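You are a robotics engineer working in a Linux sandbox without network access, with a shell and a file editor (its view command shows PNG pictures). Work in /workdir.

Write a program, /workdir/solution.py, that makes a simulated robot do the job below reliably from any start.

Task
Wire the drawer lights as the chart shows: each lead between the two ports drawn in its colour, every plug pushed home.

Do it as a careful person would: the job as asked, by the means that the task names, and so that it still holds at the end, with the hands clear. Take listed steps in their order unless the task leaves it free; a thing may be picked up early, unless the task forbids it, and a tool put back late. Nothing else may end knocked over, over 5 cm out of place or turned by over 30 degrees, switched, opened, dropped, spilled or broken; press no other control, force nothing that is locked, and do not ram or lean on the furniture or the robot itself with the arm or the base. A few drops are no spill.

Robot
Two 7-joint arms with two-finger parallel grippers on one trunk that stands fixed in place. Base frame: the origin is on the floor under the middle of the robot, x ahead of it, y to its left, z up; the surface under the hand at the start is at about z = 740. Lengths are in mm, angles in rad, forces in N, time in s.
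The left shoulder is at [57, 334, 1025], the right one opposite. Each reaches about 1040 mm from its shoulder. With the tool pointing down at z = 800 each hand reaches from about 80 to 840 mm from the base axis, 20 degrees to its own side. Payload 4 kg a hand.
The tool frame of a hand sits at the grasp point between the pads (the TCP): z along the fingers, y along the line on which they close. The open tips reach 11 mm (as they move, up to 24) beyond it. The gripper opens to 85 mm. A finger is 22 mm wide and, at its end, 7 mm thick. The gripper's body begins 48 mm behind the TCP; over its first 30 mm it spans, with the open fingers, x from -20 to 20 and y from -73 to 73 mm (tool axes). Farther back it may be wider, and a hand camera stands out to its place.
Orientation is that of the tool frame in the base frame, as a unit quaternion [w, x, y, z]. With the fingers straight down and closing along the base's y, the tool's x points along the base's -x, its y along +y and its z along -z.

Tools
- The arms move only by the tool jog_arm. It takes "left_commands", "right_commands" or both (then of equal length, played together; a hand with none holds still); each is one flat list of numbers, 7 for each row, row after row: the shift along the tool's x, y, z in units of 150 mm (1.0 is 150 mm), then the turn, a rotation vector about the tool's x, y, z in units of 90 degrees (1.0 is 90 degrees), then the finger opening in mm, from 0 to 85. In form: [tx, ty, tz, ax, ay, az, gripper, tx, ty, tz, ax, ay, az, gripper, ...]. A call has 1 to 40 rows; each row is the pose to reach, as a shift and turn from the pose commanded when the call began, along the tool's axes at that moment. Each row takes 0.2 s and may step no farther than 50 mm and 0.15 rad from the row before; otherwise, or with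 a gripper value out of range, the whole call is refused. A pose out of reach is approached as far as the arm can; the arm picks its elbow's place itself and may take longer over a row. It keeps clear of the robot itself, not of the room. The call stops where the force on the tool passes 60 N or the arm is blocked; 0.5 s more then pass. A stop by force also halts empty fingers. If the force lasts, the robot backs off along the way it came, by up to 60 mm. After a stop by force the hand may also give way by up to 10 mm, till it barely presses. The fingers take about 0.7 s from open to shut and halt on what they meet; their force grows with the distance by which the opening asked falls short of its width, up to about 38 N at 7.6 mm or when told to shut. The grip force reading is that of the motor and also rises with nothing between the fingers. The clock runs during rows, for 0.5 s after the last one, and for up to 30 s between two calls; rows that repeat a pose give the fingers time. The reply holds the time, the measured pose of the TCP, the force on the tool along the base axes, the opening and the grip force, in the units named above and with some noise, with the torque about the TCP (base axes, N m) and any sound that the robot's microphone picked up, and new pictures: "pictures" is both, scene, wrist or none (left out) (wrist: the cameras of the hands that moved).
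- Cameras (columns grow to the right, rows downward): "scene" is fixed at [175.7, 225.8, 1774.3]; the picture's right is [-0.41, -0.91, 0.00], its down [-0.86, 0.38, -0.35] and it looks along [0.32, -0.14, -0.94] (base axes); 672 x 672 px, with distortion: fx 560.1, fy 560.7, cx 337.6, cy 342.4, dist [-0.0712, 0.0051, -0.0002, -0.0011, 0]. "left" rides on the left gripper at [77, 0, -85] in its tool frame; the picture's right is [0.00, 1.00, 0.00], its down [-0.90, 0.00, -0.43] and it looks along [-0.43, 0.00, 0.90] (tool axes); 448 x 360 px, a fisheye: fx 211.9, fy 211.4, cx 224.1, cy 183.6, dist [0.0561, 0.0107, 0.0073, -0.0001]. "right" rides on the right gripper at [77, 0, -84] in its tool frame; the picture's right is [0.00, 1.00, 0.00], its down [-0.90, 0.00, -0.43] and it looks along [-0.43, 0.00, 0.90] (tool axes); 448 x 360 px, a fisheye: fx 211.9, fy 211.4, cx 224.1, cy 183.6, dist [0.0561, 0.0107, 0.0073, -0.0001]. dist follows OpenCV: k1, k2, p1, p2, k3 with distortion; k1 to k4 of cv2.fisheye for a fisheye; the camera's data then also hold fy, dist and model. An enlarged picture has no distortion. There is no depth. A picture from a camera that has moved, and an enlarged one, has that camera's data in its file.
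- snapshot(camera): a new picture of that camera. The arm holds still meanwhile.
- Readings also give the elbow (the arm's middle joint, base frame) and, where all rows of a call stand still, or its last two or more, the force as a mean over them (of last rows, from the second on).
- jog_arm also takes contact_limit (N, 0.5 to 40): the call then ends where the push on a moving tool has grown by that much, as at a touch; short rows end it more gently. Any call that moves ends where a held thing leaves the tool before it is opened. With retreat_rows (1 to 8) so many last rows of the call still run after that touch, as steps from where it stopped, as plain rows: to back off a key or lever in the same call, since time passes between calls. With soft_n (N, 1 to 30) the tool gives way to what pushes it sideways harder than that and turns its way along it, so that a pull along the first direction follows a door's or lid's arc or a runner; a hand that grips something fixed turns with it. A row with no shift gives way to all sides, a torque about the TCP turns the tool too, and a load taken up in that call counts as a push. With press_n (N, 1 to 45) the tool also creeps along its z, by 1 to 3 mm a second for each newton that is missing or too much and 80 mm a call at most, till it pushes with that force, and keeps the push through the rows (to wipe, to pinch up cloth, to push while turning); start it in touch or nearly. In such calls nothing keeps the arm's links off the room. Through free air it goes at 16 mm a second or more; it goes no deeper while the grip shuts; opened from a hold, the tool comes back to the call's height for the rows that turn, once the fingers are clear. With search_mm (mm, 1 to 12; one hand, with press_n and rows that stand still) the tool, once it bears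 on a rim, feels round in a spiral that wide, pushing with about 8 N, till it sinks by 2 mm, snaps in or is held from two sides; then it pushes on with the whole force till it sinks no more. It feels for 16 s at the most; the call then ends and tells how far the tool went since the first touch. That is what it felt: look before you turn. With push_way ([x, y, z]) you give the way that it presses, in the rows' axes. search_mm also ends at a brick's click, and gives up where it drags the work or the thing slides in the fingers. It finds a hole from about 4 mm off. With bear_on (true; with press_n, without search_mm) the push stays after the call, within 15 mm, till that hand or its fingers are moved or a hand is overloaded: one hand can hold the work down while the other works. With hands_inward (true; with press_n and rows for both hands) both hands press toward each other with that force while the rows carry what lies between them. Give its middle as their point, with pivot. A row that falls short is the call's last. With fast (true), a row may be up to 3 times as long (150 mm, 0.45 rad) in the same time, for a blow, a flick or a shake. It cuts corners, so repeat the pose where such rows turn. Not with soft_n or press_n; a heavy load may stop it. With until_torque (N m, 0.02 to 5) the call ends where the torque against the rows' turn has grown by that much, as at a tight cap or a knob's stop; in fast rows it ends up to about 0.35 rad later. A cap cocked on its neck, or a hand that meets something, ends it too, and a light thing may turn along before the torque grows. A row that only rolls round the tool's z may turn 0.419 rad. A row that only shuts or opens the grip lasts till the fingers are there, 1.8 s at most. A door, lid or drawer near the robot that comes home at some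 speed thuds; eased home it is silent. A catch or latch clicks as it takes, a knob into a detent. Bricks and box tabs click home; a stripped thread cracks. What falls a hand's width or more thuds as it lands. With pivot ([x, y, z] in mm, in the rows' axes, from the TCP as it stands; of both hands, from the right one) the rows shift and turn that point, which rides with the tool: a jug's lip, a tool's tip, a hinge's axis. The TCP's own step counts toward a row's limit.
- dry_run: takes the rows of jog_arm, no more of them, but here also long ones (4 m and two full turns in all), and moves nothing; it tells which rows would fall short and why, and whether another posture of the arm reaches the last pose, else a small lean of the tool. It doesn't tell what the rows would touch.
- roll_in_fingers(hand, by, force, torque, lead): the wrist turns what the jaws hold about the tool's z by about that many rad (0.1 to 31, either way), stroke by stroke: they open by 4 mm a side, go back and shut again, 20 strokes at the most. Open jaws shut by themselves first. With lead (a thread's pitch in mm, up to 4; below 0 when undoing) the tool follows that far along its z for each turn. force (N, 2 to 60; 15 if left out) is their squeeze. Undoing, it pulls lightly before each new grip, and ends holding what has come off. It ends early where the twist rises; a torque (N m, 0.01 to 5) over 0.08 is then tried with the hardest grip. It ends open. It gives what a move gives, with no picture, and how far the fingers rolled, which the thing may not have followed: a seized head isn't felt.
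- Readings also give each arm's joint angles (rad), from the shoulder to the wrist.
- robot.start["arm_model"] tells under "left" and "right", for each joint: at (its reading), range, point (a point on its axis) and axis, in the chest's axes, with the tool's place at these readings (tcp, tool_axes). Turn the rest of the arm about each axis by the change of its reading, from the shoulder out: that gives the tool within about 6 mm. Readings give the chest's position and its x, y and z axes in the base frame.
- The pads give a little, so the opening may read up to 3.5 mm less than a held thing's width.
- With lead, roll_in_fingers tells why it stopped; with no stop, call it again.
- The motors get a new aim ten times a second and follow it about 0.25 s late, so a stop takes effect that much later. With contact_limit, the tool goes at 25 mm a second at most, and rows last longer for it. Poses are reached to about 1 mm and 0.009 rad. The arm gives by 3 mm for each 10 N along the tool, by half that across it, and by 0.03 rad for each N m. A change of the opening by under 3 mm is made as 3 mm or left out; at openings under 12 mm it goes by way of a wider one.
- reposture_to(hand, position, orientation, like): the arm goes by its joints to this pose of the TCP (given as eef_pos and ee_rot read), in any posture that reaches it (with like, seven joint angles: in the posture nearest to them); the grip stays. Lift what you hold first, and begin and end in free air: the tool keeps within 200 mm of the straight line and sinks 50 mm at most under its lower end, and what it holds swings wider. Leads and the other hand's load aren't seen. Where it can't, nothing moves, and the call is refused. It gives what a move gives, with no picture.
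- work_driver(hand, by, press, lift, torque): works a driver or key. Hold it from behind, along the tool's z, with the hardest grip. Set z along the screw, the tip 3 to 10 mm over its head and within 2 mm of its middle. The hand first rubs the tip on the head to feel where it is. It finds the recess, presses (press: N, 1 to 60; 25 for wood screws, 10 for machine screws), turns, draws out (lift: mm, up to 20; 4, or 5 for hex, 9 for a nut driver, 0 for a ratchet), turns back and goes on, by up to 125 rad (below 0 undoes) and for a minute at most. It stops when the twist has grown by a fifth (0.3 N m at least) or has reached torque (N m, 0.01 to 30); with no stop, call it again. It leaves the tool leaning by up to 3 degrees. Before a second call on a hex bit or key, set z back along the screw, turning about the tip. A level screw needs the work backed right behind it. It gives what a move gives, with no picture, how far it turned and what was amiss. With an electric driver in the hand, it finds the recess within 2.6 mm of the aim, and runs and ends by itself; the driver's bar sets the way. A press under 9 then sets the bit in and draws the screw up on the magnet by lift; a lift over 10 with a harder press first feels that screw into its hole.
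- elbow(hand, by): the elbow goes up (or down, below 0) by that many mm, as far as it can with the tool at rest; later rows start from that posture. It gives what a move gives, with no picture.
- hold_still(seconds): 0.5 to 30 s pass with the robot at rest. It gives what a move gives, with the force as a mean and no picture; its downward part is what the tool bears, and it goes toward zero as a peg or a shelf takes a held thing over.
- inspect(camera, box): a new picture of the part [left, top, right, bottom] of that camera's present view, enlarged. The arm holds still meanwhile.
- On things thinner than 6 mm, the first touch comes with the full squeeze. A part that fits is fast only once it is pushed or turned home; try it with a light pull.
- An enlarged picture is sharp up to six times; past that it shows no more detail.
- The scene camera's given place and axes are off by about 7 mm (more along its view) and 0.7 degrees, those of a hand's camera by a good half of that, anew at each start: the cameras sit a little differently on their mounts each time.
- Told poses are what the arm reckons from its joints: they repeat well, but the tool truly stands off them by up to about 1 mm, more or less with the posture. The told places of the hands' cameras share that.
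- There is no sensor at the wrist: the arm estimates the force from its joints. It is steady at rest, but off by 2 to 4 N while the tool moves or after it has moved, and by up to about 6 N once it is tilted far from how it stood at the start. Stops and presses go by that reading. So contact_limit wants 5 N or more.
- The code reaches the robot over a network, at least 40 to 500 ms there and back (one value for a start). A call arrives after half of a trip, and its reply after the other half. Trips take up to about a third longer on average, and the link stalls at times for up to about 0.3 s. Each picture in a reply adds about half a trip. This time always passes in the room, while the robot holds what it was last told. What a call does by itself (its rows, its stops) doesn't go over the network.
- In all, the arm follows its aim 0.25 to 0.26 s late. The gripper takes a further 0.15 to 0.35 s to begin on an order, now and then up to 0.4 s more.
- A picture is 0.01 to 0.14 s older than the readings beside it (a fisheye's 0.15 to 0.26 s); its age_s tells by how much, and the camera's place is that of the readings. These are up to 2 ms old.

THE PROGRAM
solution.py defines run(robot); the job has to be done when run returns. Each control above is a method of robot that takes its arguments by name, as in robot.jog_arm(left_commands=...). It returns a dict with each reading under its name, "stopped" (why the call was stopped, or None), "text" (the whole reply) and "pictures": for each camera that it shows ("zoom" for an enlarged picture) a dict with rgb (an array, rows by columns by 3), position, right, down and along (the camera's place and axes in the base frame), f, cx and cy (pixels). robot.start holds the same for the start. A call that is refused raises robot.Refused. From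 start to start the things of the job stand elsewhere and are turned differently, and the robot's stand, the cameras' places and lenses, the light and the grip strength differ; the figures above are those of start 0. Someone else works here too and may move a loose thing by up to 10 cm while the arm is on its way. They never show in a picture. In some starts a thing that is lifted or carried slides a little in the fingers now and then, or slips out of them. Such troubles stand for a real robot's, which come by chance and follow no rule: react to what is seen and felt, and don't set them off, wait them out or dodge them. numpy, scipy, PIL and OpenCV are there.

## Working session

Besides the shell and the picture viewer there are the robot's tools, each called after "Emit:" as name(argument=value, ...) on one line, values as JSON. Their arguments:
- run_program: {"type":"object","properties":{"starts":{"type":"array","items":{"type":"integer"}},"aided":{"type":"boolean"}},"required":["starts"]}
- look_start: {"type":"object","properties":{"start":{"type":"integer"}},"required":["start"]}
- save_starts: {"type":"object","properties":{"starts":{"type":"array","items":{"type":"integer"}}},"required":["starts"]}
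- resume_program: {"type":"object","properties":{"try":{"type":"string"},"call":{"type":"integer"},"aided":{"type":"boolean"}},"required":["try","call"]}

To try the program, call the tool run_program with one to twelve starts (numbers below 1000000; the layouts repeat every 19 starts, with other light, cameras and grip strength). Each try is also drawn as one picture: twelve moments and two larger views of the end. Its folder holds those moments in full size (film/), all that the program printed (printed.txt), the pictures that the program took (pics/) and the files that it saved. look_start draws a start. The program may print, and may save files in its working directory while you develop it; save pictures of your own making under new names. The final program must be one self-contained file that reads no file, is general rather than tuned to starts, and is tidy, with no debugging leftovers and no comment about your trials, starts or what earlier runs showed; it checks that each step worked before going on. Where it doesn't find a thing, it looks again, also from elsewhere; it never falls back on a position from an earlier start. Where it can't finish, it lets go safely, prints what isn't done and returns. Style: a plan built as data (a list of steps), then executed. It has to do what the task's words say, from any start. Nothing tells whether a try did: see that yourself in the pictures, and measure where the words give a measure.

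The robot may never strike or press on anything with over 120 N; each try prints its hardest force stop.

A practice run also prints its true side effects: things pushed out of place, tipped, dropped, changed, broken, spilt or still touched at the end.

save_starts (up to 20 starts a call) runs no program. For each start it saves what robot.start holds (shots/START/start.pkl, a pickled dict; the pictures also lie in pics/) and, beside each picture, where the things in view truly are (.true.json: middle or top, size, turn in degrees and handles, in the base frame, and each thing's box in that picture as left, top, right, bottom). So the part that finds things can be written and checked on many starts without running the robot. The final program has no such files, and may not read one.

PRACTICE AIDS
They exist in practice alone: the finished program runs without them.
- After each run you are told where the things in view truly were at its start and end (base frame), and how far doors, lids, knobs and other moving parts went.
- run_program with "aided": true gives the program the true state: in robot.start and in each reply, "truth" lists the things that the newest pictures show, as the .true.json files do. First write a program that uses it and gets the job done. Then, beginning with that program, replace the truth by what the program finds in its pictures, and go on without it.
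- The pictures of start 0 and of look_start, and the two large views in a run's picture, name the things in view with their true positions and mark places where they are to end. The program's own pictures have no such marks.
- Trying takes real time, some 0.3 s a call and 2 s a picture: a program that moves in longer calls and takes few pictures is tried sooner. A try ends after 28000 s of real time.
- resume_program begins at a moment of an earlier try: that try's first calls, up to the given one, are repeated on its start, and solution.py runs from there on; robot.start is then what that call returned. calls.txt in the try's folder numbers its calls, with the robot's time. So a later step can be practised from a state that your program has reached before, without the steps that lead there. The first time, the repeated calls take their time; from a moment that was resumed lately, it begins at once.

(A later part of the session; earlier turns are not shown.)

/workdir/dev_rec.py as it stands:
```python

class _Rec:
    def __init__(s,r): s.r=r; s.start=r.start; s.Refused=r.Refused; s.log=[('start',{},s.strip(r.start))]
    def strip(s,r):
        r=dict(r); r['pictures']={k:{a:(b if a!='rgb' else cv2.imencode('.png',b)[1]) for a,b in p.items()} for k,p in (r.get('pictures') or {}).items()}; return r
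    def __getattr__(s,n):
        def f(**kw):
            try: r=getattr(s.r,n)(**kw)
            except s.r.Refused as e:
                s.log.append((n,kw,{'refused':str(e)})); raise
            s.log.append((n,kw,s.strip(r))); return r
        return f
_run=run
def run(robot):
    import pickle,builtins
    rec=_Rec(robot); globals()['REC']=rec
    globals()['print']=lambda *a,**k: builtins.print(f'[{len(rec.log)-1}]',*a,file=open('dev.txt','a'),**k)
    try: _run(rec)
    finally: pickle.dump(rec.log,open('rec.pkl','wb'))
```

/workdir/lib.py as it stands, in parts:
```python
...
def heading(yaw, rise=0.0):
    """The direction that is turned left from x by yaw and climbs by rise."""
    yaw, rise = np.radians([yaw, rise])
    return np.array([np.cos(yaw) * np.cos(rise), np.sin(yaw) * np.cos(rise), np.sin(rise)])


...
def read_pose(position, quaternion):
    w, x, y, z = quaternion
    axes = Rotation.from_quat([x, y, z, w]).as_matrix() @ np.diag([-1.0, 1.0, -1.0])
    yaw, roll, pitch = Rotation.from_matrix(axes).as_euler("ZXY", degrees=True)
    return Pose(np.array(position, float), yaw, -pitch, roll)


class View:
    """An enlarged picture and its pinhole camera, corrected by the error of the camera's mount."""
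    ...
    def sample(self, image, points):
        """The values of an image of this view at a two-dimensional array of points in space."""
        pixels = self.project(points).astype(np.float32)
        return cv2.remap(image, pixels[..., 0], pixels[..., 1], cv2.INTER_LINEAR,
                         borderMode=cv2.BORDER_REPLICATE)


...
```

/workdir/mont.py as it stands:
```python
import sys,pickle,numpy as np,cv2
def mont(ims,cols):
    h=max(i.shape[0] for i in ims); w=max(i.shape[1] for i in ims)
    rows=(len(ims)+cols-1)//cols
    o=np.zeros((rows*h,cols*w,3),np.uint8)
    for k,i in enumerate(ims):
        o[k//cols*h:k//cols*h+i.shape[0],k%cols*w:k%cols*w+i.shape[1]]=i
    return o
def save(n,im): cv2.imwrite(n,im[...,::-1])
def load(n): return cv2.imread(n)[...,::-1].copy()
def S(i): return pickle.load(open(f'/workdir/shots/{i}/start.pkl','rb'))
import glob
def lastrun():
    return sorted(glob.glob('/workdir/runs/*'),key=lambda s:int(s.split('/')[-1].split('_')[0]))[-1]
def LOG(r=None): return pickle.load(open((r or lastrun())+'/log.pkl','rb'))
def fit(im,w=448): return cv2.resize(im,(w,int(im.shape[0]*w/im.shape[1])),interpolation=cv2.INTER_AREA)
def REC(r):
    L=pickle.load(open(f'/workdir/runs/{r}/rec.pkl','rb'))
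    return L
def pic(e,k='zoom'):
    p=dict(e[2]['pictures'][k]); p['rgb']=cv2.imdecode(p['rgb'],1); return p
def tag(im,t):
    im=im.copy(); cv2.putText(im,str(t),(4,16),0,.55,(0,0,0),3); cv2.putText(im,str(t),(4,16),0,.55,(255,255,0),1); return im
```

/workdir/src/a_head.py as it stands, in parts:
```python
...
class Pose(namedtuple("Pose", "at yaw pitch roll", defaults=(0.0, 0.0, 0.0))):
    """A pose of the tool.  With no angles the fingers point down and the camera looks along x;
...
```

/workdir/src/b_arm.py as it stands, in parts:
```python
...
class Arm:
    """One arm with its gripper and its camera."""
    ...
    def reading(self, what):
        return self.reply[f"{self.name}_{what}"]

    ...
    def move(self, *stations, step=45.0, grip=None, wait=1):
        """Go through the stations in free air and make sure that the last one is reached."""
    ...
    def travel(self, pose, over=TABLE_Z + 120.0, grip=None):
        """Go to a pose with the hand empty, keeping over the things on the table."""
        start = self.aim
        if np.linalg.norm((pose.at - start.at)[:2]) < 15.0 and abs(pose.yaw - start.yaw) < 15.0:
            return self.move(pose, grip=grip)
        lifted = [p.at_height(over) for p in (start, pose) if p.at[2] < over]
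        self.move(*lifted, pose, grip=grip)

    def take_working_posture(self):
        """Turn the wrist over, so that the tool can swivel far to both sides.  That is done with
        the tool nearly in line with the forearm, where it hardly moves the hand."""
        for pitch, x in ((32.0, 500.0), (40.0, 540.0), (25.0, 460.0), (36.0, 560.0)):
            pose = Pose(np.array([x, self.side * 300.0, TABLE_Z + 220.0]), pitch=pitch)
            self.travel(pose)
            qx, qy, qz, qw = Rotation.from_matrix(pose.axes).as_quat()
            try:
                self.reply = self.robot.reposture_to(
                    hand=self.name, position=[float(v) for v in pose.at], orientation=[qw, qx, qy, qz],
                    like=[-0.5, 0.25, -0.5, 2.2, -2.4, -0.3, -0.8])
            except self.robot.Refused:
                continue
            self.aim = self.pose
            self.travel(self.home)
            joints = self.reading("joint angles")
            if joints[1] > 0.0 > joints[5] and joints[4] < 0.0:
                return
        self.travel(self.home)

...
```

Emit:
run_program(starts=[15,18], aided=true)

```text
start 15: the program crashed; ended at 70 s after 39 calls; force stops 0; side effects: none; picture: runs/009_start15/film.png
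truly, at the start (base frame, mm): orange lead middle [400.0, 86.0, 743.0]; orange plug middle [488.0, 150.0, 746.0], turned -67.0 degrees; orange plug middle [508.0, 109.0, 746.0], turned -67.0 degrees; red lead middle [251.0, 383.0, 743.0]; red plug middle [357.0, 409.0, 746.0], turned -88.0 degrees; red plug middle [358.0, 363.0, 746.0], turned -88.0 degrees; yellow lead middle [396.0, -106.0, 743.0]; yellow plug middle [488.0, -47.0, 746.0], turned -69.0 degrees; yellow plug middle [504.0, -90.0, 746.0], turned -69.0 degrees; blue lead middle [281.0, 182.0, 743.0]; blue plug middle [361.0, 256.0, 746.0], turned -60.0 degrees; blue plug middle [384.0, 216.0, 746.0], turned -60.0 degrees; green lead middle [338.0, -308.0, 743.0]; green plug middle [443.0, -275.0, 746.0], turned -84.0 degrees; green plug middle [447.0, -321.0, 746.0], turned -84.0 degrees; purple lead middle [341.0, 67.0, 744.0]
truly, at the end (base frame, mm): orange lead middle [400.0, 86.0, 743.0]; orange plug middle [488.0, 150.0, 746.0], turned -67.0 degrees; orange plug middle [508.0, 109.0, 746.0], turned -67.0 degrees; red lead middle [251.0, 383.0, 743.0]; red plug middle [357.0, 409.0, 746.0], turned -88.0 degrees; red plug middle [358.0, 363.0, 746.0], turned -88.0 degrees; yellow lead middle [396.0, -106.0, 743.0]; yellow plug middle [488.0, -47.0, 746.0], turned -69.0 degrees; yellow plug middle [504.0, -90.0, 746.0], turned -69.0 degrees; blue lead middle [281.0, 182.0, 743.0]; blue plug middle [361.0, 256.0, 746.0], turned -60.0 degrees; blue plug middle [384.0, 216.0, 746.0], turned -60.0 degrees; green lead middle [338.0, -308.0, 743.0]; green plug middle [443.0, -275.0, 746.0], turned -84.0 degrees; green plug middle [447.0, -321.0, 746.0], turned -84.0 degrees; purple lead middle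 [341.0, 67.0, 744.0]
Traceback (most recent call last):
  File "solution.py", line 430, in run
    try: _run(rec)
         ~~~~^^^^^
  File "solution.py", line 402, in run
    a.travel(Pose(rail.place(36,P[0 if a.side>0 else -1,1]+a.side*60,120)),grip=0)
    ~~~~~~~~^^^^^^^^^^^^^^^^^^^^^^^^^^^^^^^^^^^^^^^^^^^^^^^^^^^^^^^^^^^^^^^^^^^^^^
  File "solution.py", line 191, in travel
    self.move(*lifted, pose, grip=grip)
    ~~~~~~~~~^^^^^^^^^^^^^^^^^^^^^^^^^^
  File "solution.py", line 177, in move
    raise Trouble(f"the {self.name} arm was stopped: {self.reply['stopped']}")
<run_path>.Trouble: the left arm was stopped: stopped in row 13 (left hand): the arm was blocked (upper arm on something outside); the commanded pose is now the measured one

start 18: the program ran to its end; ended at 210 s after 110 calls; force stops 0; side effects: none; picture: runs/009_start18/film.png
truly, at the start (base frame, mm): orange lead middle [358.0, 260.0, 743.0]; orange plug middle [460.0, 298.0, 746.0], turned -82.0 degrees; orange plug middle [467.0, 253.0, 746.0], turned -82.0 degrees; red lead middle [365.0, 497.0, 743.0]; red plug middle [469.0, 531.0, 746.0], turned -84.0 degrees; red plug middle [474.0, 486.0, 746.0], turned -84.0 degrees; yellow lead middle [431.0, 57.0, 744.0]; yellow plug middle [533.0, 18.0, 746.0], turned -123.0 degrees; yellow plug middle [507.0, -21.0, 746.0], turned -124.0 degrees; blue lead middle [414.0, 391.0, 743.0]; blue plug middle [521.0, 411.0, 746.0], turned -92.0 degrees; blue plug middle [520.0, 365.0, 746.0], turned -92.0 degrees; green lead middle [433.0, -317.0, 743.0]; green plug middle [506.0, -235.0, 746.0], turned -54.0 degrees; green plug middle [533.0, -272.0, 746.0], turned -54.0 degrees; purple lead middle [348.0, 102.0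, 743.0]
truly, at the end (base frame, mm): orange lead middle [358.0, 260.0, 743.0]; orange plug middle [460.0, 298.0, 746.0], turned -82.0 degrees; orange plug middle [467.0, 253.0, 746.0], turned -82.0 degrees; red lead middle [365.0, 497.0, 743.0]; red plug middle [469.0, 531.0, 746.0], turned -84.0 degrees; red plug middle [474.0, 486.0, 746.0], turned -84.0 degrees; yellow lead middle [431.0, 57.0, 744.0]; yellow plug middle [533.0, 18.0, 746.0], turned -123.0 degrees; yellow plug middle [507.0, -21.0, 746.0], turned -124.0 degrees; blue lead middle [414.0, 391.0, 743.0]; blue plug middle [521.0, 411.0, 746.0], turned -92.0 degrees; blue plug middle [520.0, 365.0, 746.0], turned -92.0 degrees; green lead middle [433.0, -317.0, 743.0]; green plug middle [506.0, -235.0, 746.0], turned -54.0 degrees; green plug middle [533.0, -272.0, 746.0], turned -54.0 degrees; purple lead middle [348.0, 102.0, 743.0]
```

```bash
cd /workdir; cut -c1-140 runs/009_start15/dev.txt;  cut -c1-140 runs/009_start18/dev.txt | grep -v -e touch -e plug; python3 -c "
from mont import *
from lib import *
L=REC('009_start15')
for i,e in enumerate(L):
    if 'left_elbow' in e[2] and e[0]!='inspect':
        r=e[2]; p=read_pose(r['left_eef_pos'],r['left_ee_rot']); print(i,e[0][:4],p.at.round(),np.round(p[1:]),r['left_elbow'],r['left_joint angles'],r['clock'])
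"
```

```text
[5] left [-0.92, 0.225, -1.098, 1.756, -2.937, -1.286, -0.225] [107.0, 406.0, 1436.0] 17.2
[8] right [-0.92, 0.222, -1.096, 1.758, -2.941, -1.285, -0.223] [105.9, -405.1, 1435.9] 32.3
[32] left mount [-0.42  0.55 -0.34 -0.27  0.13  0.24]
[32] [[554.7 554.8 555.  554.3 554.1 554.1 554.2 554.6 554.8]
 [423.8 348.9 303.8 223.9 179.1 101.3  34.3 -35.6 -77.8]
 [774.4 774.  773.7 774.2 774.4 774.3 774.1 773.7 773.5]]
[5] left [-0.916, 0.229, -1.101, 1.754, -2.932, -1.288, -0.237] [108.0, 407.1, 1436.1] 20.8
[8] right [-0.927, 0.225, -1.108, 1.758, -2.934, -1.285, -0.229] [105.9, -405.8, 1436.0] 36.0
[34] left mount [-1.2   2.72  2.37 -0.49 -0.16  0.14]
[34] [[604.5 604.9 604.7 604.5 604.4 604.5 604.4 604.5 604.8 604.8 604.7]
 [524.6 449.6 404.6 324.5 279.5 201.4 134.4  64.3  22.3 -19.8 -62. ]
 [774.6 774.1 774.2 774.4 774.4 774.2 774.3 774.3 773.9 774.  774. ]]
[83] right mount [ 2.06 -5.9  -2.62 -0.3   0.23 -0.02]
[83] [[ 604.   604.   604.   604.   604.   604.1  604.3]
 [  65.3   23.3  -18.7  -60.7 -102.7 -174.7 -241.6]
 [ 773.8  773.9  773.7  773.8  773.9  773.9  773.9]]
0 star [ 421.  185. 1066.] [-0. -0.  0.] [156.9, 347.1, 1433.9] [-0.103, 0.246, -0.62, 1.562, 0.143, 1.381, 2.613] 0.0
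1 jog_ [ 399.  330. 1040.] [-0. -0. -0.] [100.0, 360.9, 1443.0] [-0.522, 0.129, -0.583, 1.765, 0.073, 1.269, 3.063] 1.7
2 jog_ [ 400.  330. 1040.] [-0. -0.  0.] [100.9, 361.1, 1441.9] [-0.52, 0.129, -0.583, 1.765, 0.073, 1.271, 3.061] 3.1
3 jog_ [500. 300. 959.] [-0. 32.  0.] [118.0, 357.9, 1441.1] [-0.353, 0.159, -0.511, 2.206, 0.56, 0.279, 2.513] 5.1
4 repo [500. 300. 960.] [-0. 32.  0.] [118.2, 364.9, 1440.1] [-0.449, 0.169, -0.625, 2.204, -2.499, -0.295, -0.71] 15.2
5 jog_ [ 400.  331. 1040.] [-0. -0. -0.] [107.0, 406.0, 1436.0] [-0.92, 0.225, -1.098, 1.756, -2.937, -1.286, -0.225] 17.2
6 jog_ [ 400.  331. 1040.] [-0. -0. -0.] [107.0, 406.0, 1436.0] [-0.918, 0.227, -1.098, 1.756, -2.936, -1.286, -0.227] 19.0
7 repo [ 400.  331. 1040.] [-0. -0. -0.] [107.0, 406.0, 1436.0] [-0.918, 0.227, -1.096, 1.756, -2.936, -1.286, -0.227] 30.4
8 jog_ [ 400.  331. 1040.] [-0. -0. -0.] [107.0, 406.0, 1436.0] [-0.918, 0.227, -1.096, 1.756, -2.936, -1.286, -0.227] 32.3
9 jog_ [400. 169. 940.] [ 0. 15. -0.] [164.8, 363.0, 1431.3] [-0.234, 0.278, -0.948, 2.091, -2.564, -0.761, -1.079] 34.2
11 jog_ [523. 169. 858.] [ 0. 15. -0.] [303.1, 356.0, 1367.0] [-0.08, 0.63, -0.702, 1.881, -2.278, -0.693, -1.147] 36.1
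13 jog_ [523. 279. 858.] [ 0. 15. -0.] [272.0, 427.9, 1375.1] [-0.401, 0.597, -0.761, 1.976, -2.278, -0.613, -0.918] 37.8
15 jog_ [524. 386. 859.] [-0. 15.  0.] [238.0, 494.0, 1369.0] [-0.714, 0.625, -0.824, 1.969, -2.311, -0.597, -0.614] 39.5
17 jog_ [525. 495. 858.] [-0. 15.  0.] [202.8, 560.1, 1347.0] [-0.986, 0.709, -0.89, 1.869, -2.344, -0.658, -0.311] 41.9
19 jog_ [524.  55. 859.] [-0. 15. -0.] [331.0, 282.9, 1342.9] [0.195, 0.721, -0.682, 1.689, -2.279, -0.829, -1.292] 45.1
21 jog_ [524. -53. 860.] [-0. 15. -0.] [346.2, 207.1, 1307.9] [0.428, 0.841, -0.66, 1.422, -2.299, -0.983, -1.344] 47.5
23 jog_ [529.  89. 840.] [30. 25. -0.] [309.1, 218.0, 1345.0] [0.447, 0.71, -0.403, 1.74, -2.171, -0.852, -1.976] 49.8
25 jog_ [541.  97. 872.] [30.  2. -0.] [359.7, 316.1, 1320.0] [0.072, 0.803, -0.728, 1.452, -2.531, -1.094, -1.454] 51.4
27 jog_ [541. 109. 872.] [-30.   2.  -0.] [381.1, 366.9, 1295.1] [-0.089, 0.888, -0.983, 1.484, -2.356, -1.155, -0.499] 54.0
29 jog_ [529. 116. 840.] [-30.  25.   0.] [337.1, 396.9, 1334.0] [-0.209, 0.756, -0.911, 2.012, -1.733, -0.534, -1.133] 55.8
31 jog_ [465. 102. 880.] [-0. 28.  0.] [268.9, 303.1, 1388.8] [0.161, 0.534, -0.761, 2.11, -1.819, -0.721, -1.876] 58.1
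33 jog_ [405. 150. 939.] [-0. -0. -0.] [289.9, 418.1, 1366.8] [-0.326, 0.637, -1.253, 1.831, -2.484, -1.173, -1.147] 60.2
34 jog_ [405. 149. 939.] [ 0. -0. -0.] [290.1, 418.0, 1365.9] [-0.325, 0.639, -1.253, 1.829, -2.484, -1.175, -1.147] 61.6
36 jog_ [405. 149. 939.] [ 0. -0. -0.] [290.1, 418.0, 1365.9] [-0.325, 0.639, -1.253, 1.829, -2.484, -1.175, -1.147] 64.4
37 jog_ [ 509.   44. 1118.] [ 0. 35.  0.] [221.2, 334.1, 1413.9] [0.031, 0.405, -1.138, 1.543, -2.175, -1.241, -1.333] 66.4
39 jog_ [518. 451. 880.] [-0.  3.  0.] [243.1, 575.0, 1313.0] [-0.901, 0.829, -1.105, 1.689, -2.314, -1.11, -0.436] 70.4
```

```bash
cd /workdir
python3 - <<'E'
s=open('src/b_arm.py').read()
s=s.replace("like=[-0.5, 0.25, -0.5, 2.2, -2.4, -0.3, -0.8])","like=[self.side * 0.5, 0.25, self.side * 0.5, 2.2, self.side * 2.4, -0.3, self.side * 0.7])")
s=s.replace("if joints[1] > 0.0 > joints[5] and joints[4] < 0.0:","if joints[1] > 0.0 > joints[5] and self.side * joints[4] > 0.0:")
open('src/b_arm.py','w').write(s)
E
cat > e8.py <<'E'
def run(robot):
    arms=[Arm(robot,n) for n in('left','right')]
    for a in arms: a.travel(a.home)
    for a in arms: a.take_working_posture(); print(a.name,a.reading('joint angles'),a.reading('elbow'),a.reply['clock'])
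    a=arms[0]
    for x,y,z,yaw,pit in((520,420,830,0,10),(450,440,830,-45,10),(450,440,830,45,10),(450,400,830,100,10),(450,400,830,-100,10),(360,400,830,0,0),(360,330,830,-30,0),(360,150,830,30,5),(360,150,830,-40,5),(520,100,830,0,10),(520,-100,830,0,10),(450,0,830,100,10),(450,0,830,-100,10),(450,100,830,-150,10),(450,100,830,0,10),(450,100,830,150,10),(690,20,860,0,12),(690,-60,860,0,15),(400,0,985,0,0),(500,100,1120,0,35)):
        try: a.move(Pose(np.array([x,y,z],float),yaw,pit)); ok=''
        except Trouble as e: ok=str(e)
        print((x,y,z,yaw,pit),a.reading('elbow'),a.reading('joint angles'),a.reply['clock'],ok)
E
cat src/a_head.py src/b_arm.py src/c_ports.py e8.py dev_rec.py > solution.py
```

```text
(no output)
```

Emit:
run_program(starts=[15], aided=true)

```text
start 15: the program ran to its end; ended at 90 s after 28 calls; force stops 0; side effects: none; picture: runs/010_start15/film.png
truly, at the start (base frame, mm): orange lead middle [400.0, 86.0, 743.0]; orange plug middle [488.0, 150.0, 746.0], turned -67.0 degrees; orange plug middle [508.0, 109.0, 746.0], turned -67.0 degrees; red lead middle [251.0, 383.0, 743.0]; red plug middle [357.0, 409.0, 746.0], turned -88.0 degrees; red plug middle [358.0, 363.0, 746.0], turned -88.0 degrees; yellow lead middle [396.0, -106.0, 743.0]; yellow plug middle [488.0, -47.0, 746.0], turned -69.0 degrees; yellow plug middle [504.0, -90.0, 746.0], turned -69.0 degrees; blue lead middle [281.0, 182.0, 743.0]; blue plug middle [361.0, 256.0, 746.0], turned -60.0 degrees; blue plug middle [384.0, 216.0, 746.0], turned -60.0 degrees; green lead middle [338.0, -308.0, 743.0]; green plug middle [443.0, -275.0, 746.0], turned -84.0 degrees; green plug middle [447.0, -321.0, 746.0], turned -84.0 degrees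; purple lead middle [341.0, 67.0, 744.0]
truly, at the end (base frame, mm): orange lead middle [400.0, 86.0, 743.0]; orange plug middle [488.0, 150.0, 746.0], turned -67.0 degrees; orange plug middle [508.0, 109.0, 746.0], turned -67.0 degrees; red lead middle [251.0, 383.0, 743.0]; red plug middle [357.0, 409.0, 746.0], turned -88.0 degrees; red plug middle [358.0, 363.0, 746.0], turned -88.0 degrees; yellow lead middle [396.0, -106.0, 743.0]; yellow plug middle [488.0, -47.0, 746.0], turned -69.0 degrees; yellow plug middle [504.0, -90.0, 746.0], turned -69.0 degrees; blue lead middle [281.0, 182.0, 743.0]; blue plug middle [361.0, 256.0, 746.0], turned -60.0 degrees; blue plug middle [384.0, 216.0, 746.0], turned -60.0 degrees; green lead middle [338.0, -308.0, 743.0]; green plug middle [443.0, -275.0, 746.0], turned -84.0 degrees; green plug middle [447.0, -321.0, 746.0], turned -84.0 degrees; purple lead middle [341.0, 67.0, 744.0]
```

```bash
cd /workdir; cat runs/010_start15/dev.txt
```

```text
[5] left [0.951, 0.127, 1.082, 1.808, 3.025, -1.271, 0.164] [100.9, 287.1, 1440.9] 14.2
[8] right [-0.89, 0.218, -1.063, 1.754, -2.946, -1.288, -0.225] [106.9, -402.1, 1437.1] 29.4
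[9] (520, 420, 830, 0, 10) [308.0, 270.9, 1359.8] [0.262, 0.641, 0.709, 1.936, 2.361, -0.672, 0.923] 31.4 
[10] (450, 440, 830, -45, 10) [273.1, 352.0, 1387.0] [-0.075, 0.527, 0.447, 2.042, 2.494, -0.668, 1.777] 33.4 
[11] (450, 440, 830, 45, 10) [290.9, 215.9, 1358.0] [0.492, 0.646, 0.997, 2.128, 2.297, -0.627, 0.267] 36.6 
[12] (450, 400, 830, 100, 10) [313.1, 106.2, 1276.2] [0.756, 0.916, 1.321, 2.004, 2.257, -0.99, -0.777] 38.8 
[13] (450, 400, 830, -100, 10) [284.0, 363.9, 1379.9] [-0.127, 0.564, 0.243, 1.92, 2.747, -0.799, 2.381] 44.6 
[14] (360, 400, 830, 0, 0) [244.0, 262.0, 1396.9] [0.389, 0.475, 0.824, 2.274, 2.534, -0.627, 0.892] 48.2 
[15] (360, 330, 830, -30, 0) [215.9, 248.1, 1407.0] [0.525, 0.422, 0.679, 2.302, 2.641, -0.56, 1.073] 49.8 
[16] (360, 150, 830, 30, 5) [123.0, 91.0, 1365.8] [1.347, 0.614, 1.045, 2.194, 2.393, -0.693, -0.323] 52.4 
[17] (360, 150, 830, -40, 5) [168.0, 180.1, 1402.9] [0.983, 0.447, 0.6, 2.232, 2.573, -0.511, 0.754] 55.0 
[18] (520, 100, 830, 0, 10) [218.0, 83.0, 1327.0] [1.025, 0.759, 0.82, 1.766, 2.435, -0.752, 0.103] 57.0 
[19] (520, -100, 830, 0, 10) [191.1, -0.9, 1250.1] [1.216, 0.995, 0.864, 1.26, 2.456, -1.047, -0.361] 58.9 
[20] (450, 0, 830, 100, 10) [156.0, -35.0, 1212.1] [1.34, 1.094, 1.232, 1.435, 2.279, -1.382, -1.838] 62.3 
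[21] (450, 0, 830, -100, 10) [258.0, 157.0, 1352.9] [0.738, 0.672, 0.211, 1.681, 2.717, -0.775, 1.473] 68.1 
[22] (450, 100, 830, -150, 10) [283.0, 195.0, 1355.0] [0.565, 0.663, 0.202, 1.698, 2.808, -0.925, 2.438] 70.3 
[23] (450, 100, 830, 0, 10) [158.9, 68.1, 1338.8] [1.239, 0.717, 0.97, 1.974, 2.314, -0.71, 0.192] 74.9 
[24] (450, 100, 830, 150, 10) [203.9, -33.9, 1179.0] [1.222, 1.182, 1.461, 1.627, 2.093, -1.56, -2.272] 79.5 
[25] (690, 20, 860, 0, 12) [318.1, 51.9, 1207.1] [0.845, 1.112, 1.004, 0.934, 2.297, -1.243, -0.096] 84.1 
[26] (690, -60, 860, 0, 15) [309.1, 28.1, 1178.8] [0.902, 1.183, 1.03, 0.75, 2.3, -1.271, -0.29] 85.3 
[27] (400, 0, 985, 0, 0) [99.2, 73.1, 1356.1] [1.457, 0.651, 1.189, 1.518, 2.536, -1.386, -0.227] 87.8 
[28] (500, 100, 1120, 0, 35) [9.1, 127.0, 1389.8] [1.878, 0.504, 1.761, 1.726, 2.695, -0.915, -0.086] 89.5 
```

```bash
cd /workdir; python3 -c "
from mont import *
ims=[]
for r in ('008_start2','009_start18'):
    L=REC(r)
    z=[(i,e) for i,e in enumerate(L) if e[0]=='inspect']
    l=[x for x in z if x[1][1]['camera']=='left']
    ims+=[tag(fit(pic(e)['rgb'],400),i) for i,e in [l[-7],l[-6],l[-5],l[-4]]]
save('v/a.png',mont(ims,4))
"
```

```text
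(no output)
```

View /workdir/v/a.png

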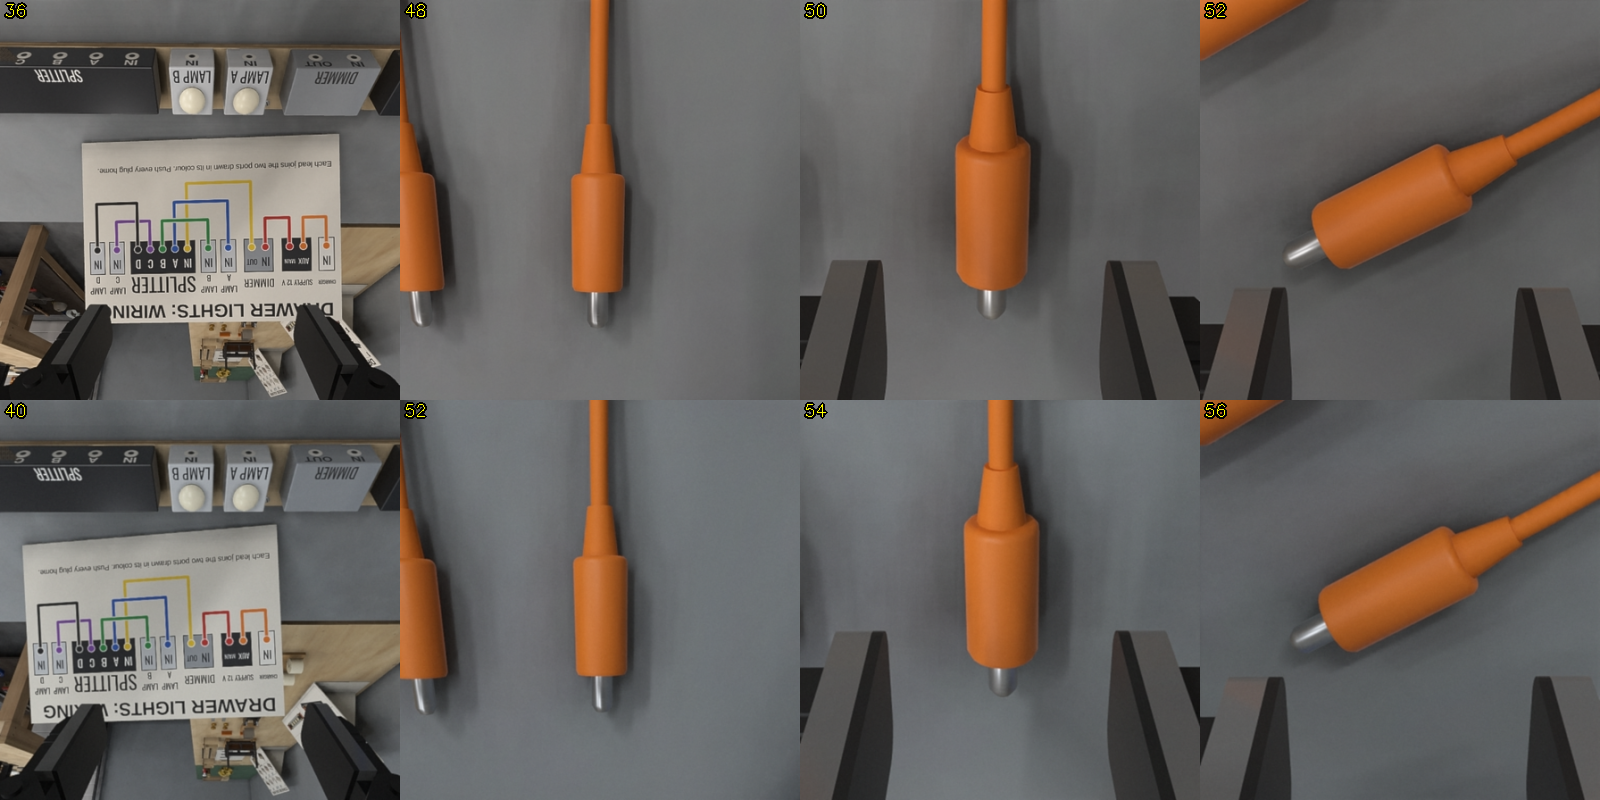

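```bash
cd /workdir; cat src/a_head.py src/b_arm.py src/c_ports.py > lib.py; cat >> mont.py <<'E'
import re
def mounts(r):
    txt=open(f'/workdir/runs/{r}/dev.txt').read()
    return {h:np.array([float(x) for x in m.split()]) for h,m in re.findall(r'(left|right) mount \[(.*?)\]',txt)}
E
cat > t3.py <<'E'
from mont import *
from lib import *
for r,i,C,yaw in(('008_start2',48,[444,199,746.5],-5),('009_start18',52,[460,298,746.5],8)):
    L=REC(r); v=View(pic(L[i]),mounts(r)['left'])
    s=np.arange(-35,30,.1); t=np.arange(-12,12,.1); S_,T=np.meshgrid(s,t,indexing='ij')
    im=v.sample(v.rgb.astype(np.float32),np.array(C)+S_[...,None]*heading(yaw)+T[...,None]*heading(yaw+90))
    ch=im[...,0]-im[...,2]; m=np.clip((ch-ch.max()*.25)/(ch.max()*.3),0,1); w=m.sum(1)*.05
    print([(round(a,1),round(float(b),2)) for a,b in zip(s,w)][50::8][:62])
    g=im.mean(2)[:,100:140].max(1); print([(round(a,1),int(b)) for a,b in zip(s,g)][520:600:4])
# hue statistics
import colorsys
for r in('007_start6','007_start10','007_start7'):
    L=REC(r); H=[]
    for e in L:
        if e[0]=='inspect' and e[1]['box'][:2]==[94,0]:
            im=pic(e)['rgb'][90:360].astype(np.float32); tab=np.median(im.reshape(-1,3),0); n=im/tab*.4
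            hsv=cv2.cvtColor(n,cv2.COLOR_RGB2HSV); k=ndimage.binary_erosion(hsv[...,1]>.35); H.append(hsv[k])
    H=np.vstack(H); print(r,tab)
    for a,b in((340,370),(10,38),(38,70),(90,170),(190,245),(245,320)):
        h=(H[:,0]-a)%360+a; k=h<b
        if k.sum()>20: print('  ',k.sum(),np.percentile(h[k],[2,50,98]).round(),np.percentile(H[k,1],[5,50]).round(2),np.percentile(H[k,2],[5,50,95]).round(2))
E
python3 t3.py | sed 's/np.float64//g'
```

```text
[((-30.0), 1.97), ((-29.2), 1.98), ((-28.4), 1.98), ((-27.6), 1.97), ((-26.8), 1.97), ((-26.0), 1.97), ((-25.2), 1.97), ((-24.4), 1.98), ((-23.6), 1.98), ((-22.8), 1.99), ((-22.0), 2.21), ((-21.2), 2.85), ((-20.4), 2.96), ((-19.6), 3.07), ((-18.8), 3.18), ((-18.0), 3.29), ((-17.2), 3.4), ((-16.4), 3.51), ((-15.6), 3.62), ((-14.8), 3.74), ((-14.0), 3.85), ((-13.2), 3.95), ((-12.4), 4.07), ((-11.6), 5.21), ((-10.8), 6.17), ((-10.0), 6.31), ((-9.2), 6.32), ((-8.4), 6.33), ((-7.6), 6.33), ((-6.8), 6.33), ((-6.0), 6.33), ((-5.2), 6.33), ((-4.4), 6.33), ((-3.6), 6.33), ((-2.8), 6.33), ((-2.0), 6.33), ((-1.2), 6.31), ((-0.4), 6.31), ((0.4), 6.31), ((1.2), 6.3), ((2.0), 6.29), ((2.8), 6.29), ((3.6), 6.29), ((4.4), 6.29), ((5.2), 6.28), ((6.0), 6.3), ((6.8), 6.29), ((7.6), 6.3), ((8.4), 6.29), ((9.2), 6.31), ((10.0), 6.31), ((10.8), 6.3), ((11.6), 6.31), ((12.4), 6.29), ((13.2), 6.28), ((14.0), 6.15), ((14.8), 5.44), ((15.6), 0.0), ((16.4), 0.0), ((17.2), 0.0), ((18.0), 0.0), ((18.8), 0.0)]
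[((17.0), 226), ((17.4), 221), ((17.8), 216), ((18.2), 210), ((18.6), 205), ((19.0), 198), ((19.4), 192), ((19.8), 186), ((20.2), 182), ((20.6), 180), ((21.0), 183), ((21.4), 188), ((21.8), 192), ((22.2), 196), ((22.6), 197), ((23.0), 176), ((23.4), 124), ((23.8), 105), ((24.2), 108), ((24.6), 111)]
[((-30.0), 1.91), ((-29.2), 1.92), ((-28.4), 1.93), ((-27.6), 1.93), ((-26.8), 1.94), ((-26.0), 1.94), ((-25.2), 1.94), ((-24.4), 1.94), ((-23.6), 2.07), ((-22.8), 2.79), ((-22.0), 2.91), ((-21.2), 3.01), ((-20.4), 3.12), ((-19.6), 3.23), ((-18.8), 3.34), ((-18.0), 3.46), ((-17.2), 3.57), ((-16.4), 3.67), ((-15.6), 3.79), ((-14.8), 3.9), ((-14.0), 4.03), ((-13.2), 5.15), ((-12.4), 6.08), ((-11.6), 6.23), ((-10.8), 6.25), ((-10.0), 6.26), ((-9.2), 6.25), ((-8.4), 6.25), ((-7.6), 6.24), ((-6.8), 6.25), ((-6.0), 6.25), ((-5.2), 6.25), ((-4.4), 6.24), ((-3.6), 6.23), ((-2.8), 6.21), ((-2.0), 6.2), ((-1.2), 6.21), ((-0.4), 6.2), ((0.4), 6.2), ((1.2), 6.17), ((2.0), 6.19), ((2.8), 6.2), ((3.6), 6.19), ((4.4), 6.18), ((5.2), 6.19), ((6.0), 6.19), ((6.8), 6.2), ((7.6), 6.19), ((8.4), 6.19), ((9.2), 6.18), ((10.0), 6.19), ((10.8), 6.19), ((11.6), 6.17), ((12.4), 5.96), ((13.2), 4.54), ((14.0), 0.0), ((14.8), 0.0), ((15.6), 0.0), ((16.4), 0.0), ((17.2), 0.0), ((18.0), 0.0), ((18.8), 0.0)]
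[((17.0), 191), ((17.4), 197), ((17.8), 204), ((18.2), 210), ((18.6), 213), ((19.0), 214), ((19.4), 219), ((19.8), 221), ((20.2), 222), ((20.6), 223), ((21.0), 194), ((21.4), 139), ((21.8), 105), ((22.2), 107), ((22.6), 108), ((23.0), 109), ((23.4), 110), ((23.8), 110), ((24.2), 110), ((24.6), 110)]
007_start6 [131. 132. 134.]
   3442 [360. 362. 363.] [0.56 0.64] [0.37 0.49 0.6 ]
   3673 [20. 22. 24.] [0.54 0.65] [0.34 0.55 0.65]
   4493 [43. 46. 47.] [0.54 0.66] [0.36 0.59 0.71]
   458 [133. 134. 135.] [0.46 0.5 ] [0.25 0.37 0.48]
   2847 [220. 221. 223.] [0.54 0.6 ] [0.37 0.47 0.57]
   2926 [274. 276. 280.] [0.42 0.47] [0.31 0.44 0.5 ]
007_start10 [134. 134. 134.]
   2434 [360. 362. 364.] [0.58 0.66] [0.38 0.52 0.59]
   2666 [20. 23. 24.] [0.57 0.66] [0.38 0.57 0.67]
   4198 [43. 46. 48.] [0.55 0.67] [0.36 0.6  0.69]
   1427 [132. 134. 136.] [0.47 0.53] [0.23 0.37 0.44]
   1964 [219. 221. 224.] [0.54 0.62] [0.32 0.45 0.53]
   2409 [273. 276. 280.] [0.42 0.46] [0.31 0.45 0.53]
007_start7 [137. 136. 135.]
   2339 [350. 362. 364.] [0.57 0.67] [0.34 0.5  0.58]
   3288 [20. 23. 25.] [0.56 0.67] [0.34 0.6  0.7 ]
   5042 [44. 46. 48.] [0.54 0.68] [0.35 0.63 0.73]
   1025 [130. 133. 135.] [0.46 0.52] [0.22 0.35 0.44]
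   2921 [219. 221. 230.] [0.55 0.62] [0.33 0.48 0.58]
   2275 [269. 277. 305.] [0.42 0.47] [0.24 0.46 0.53]
```

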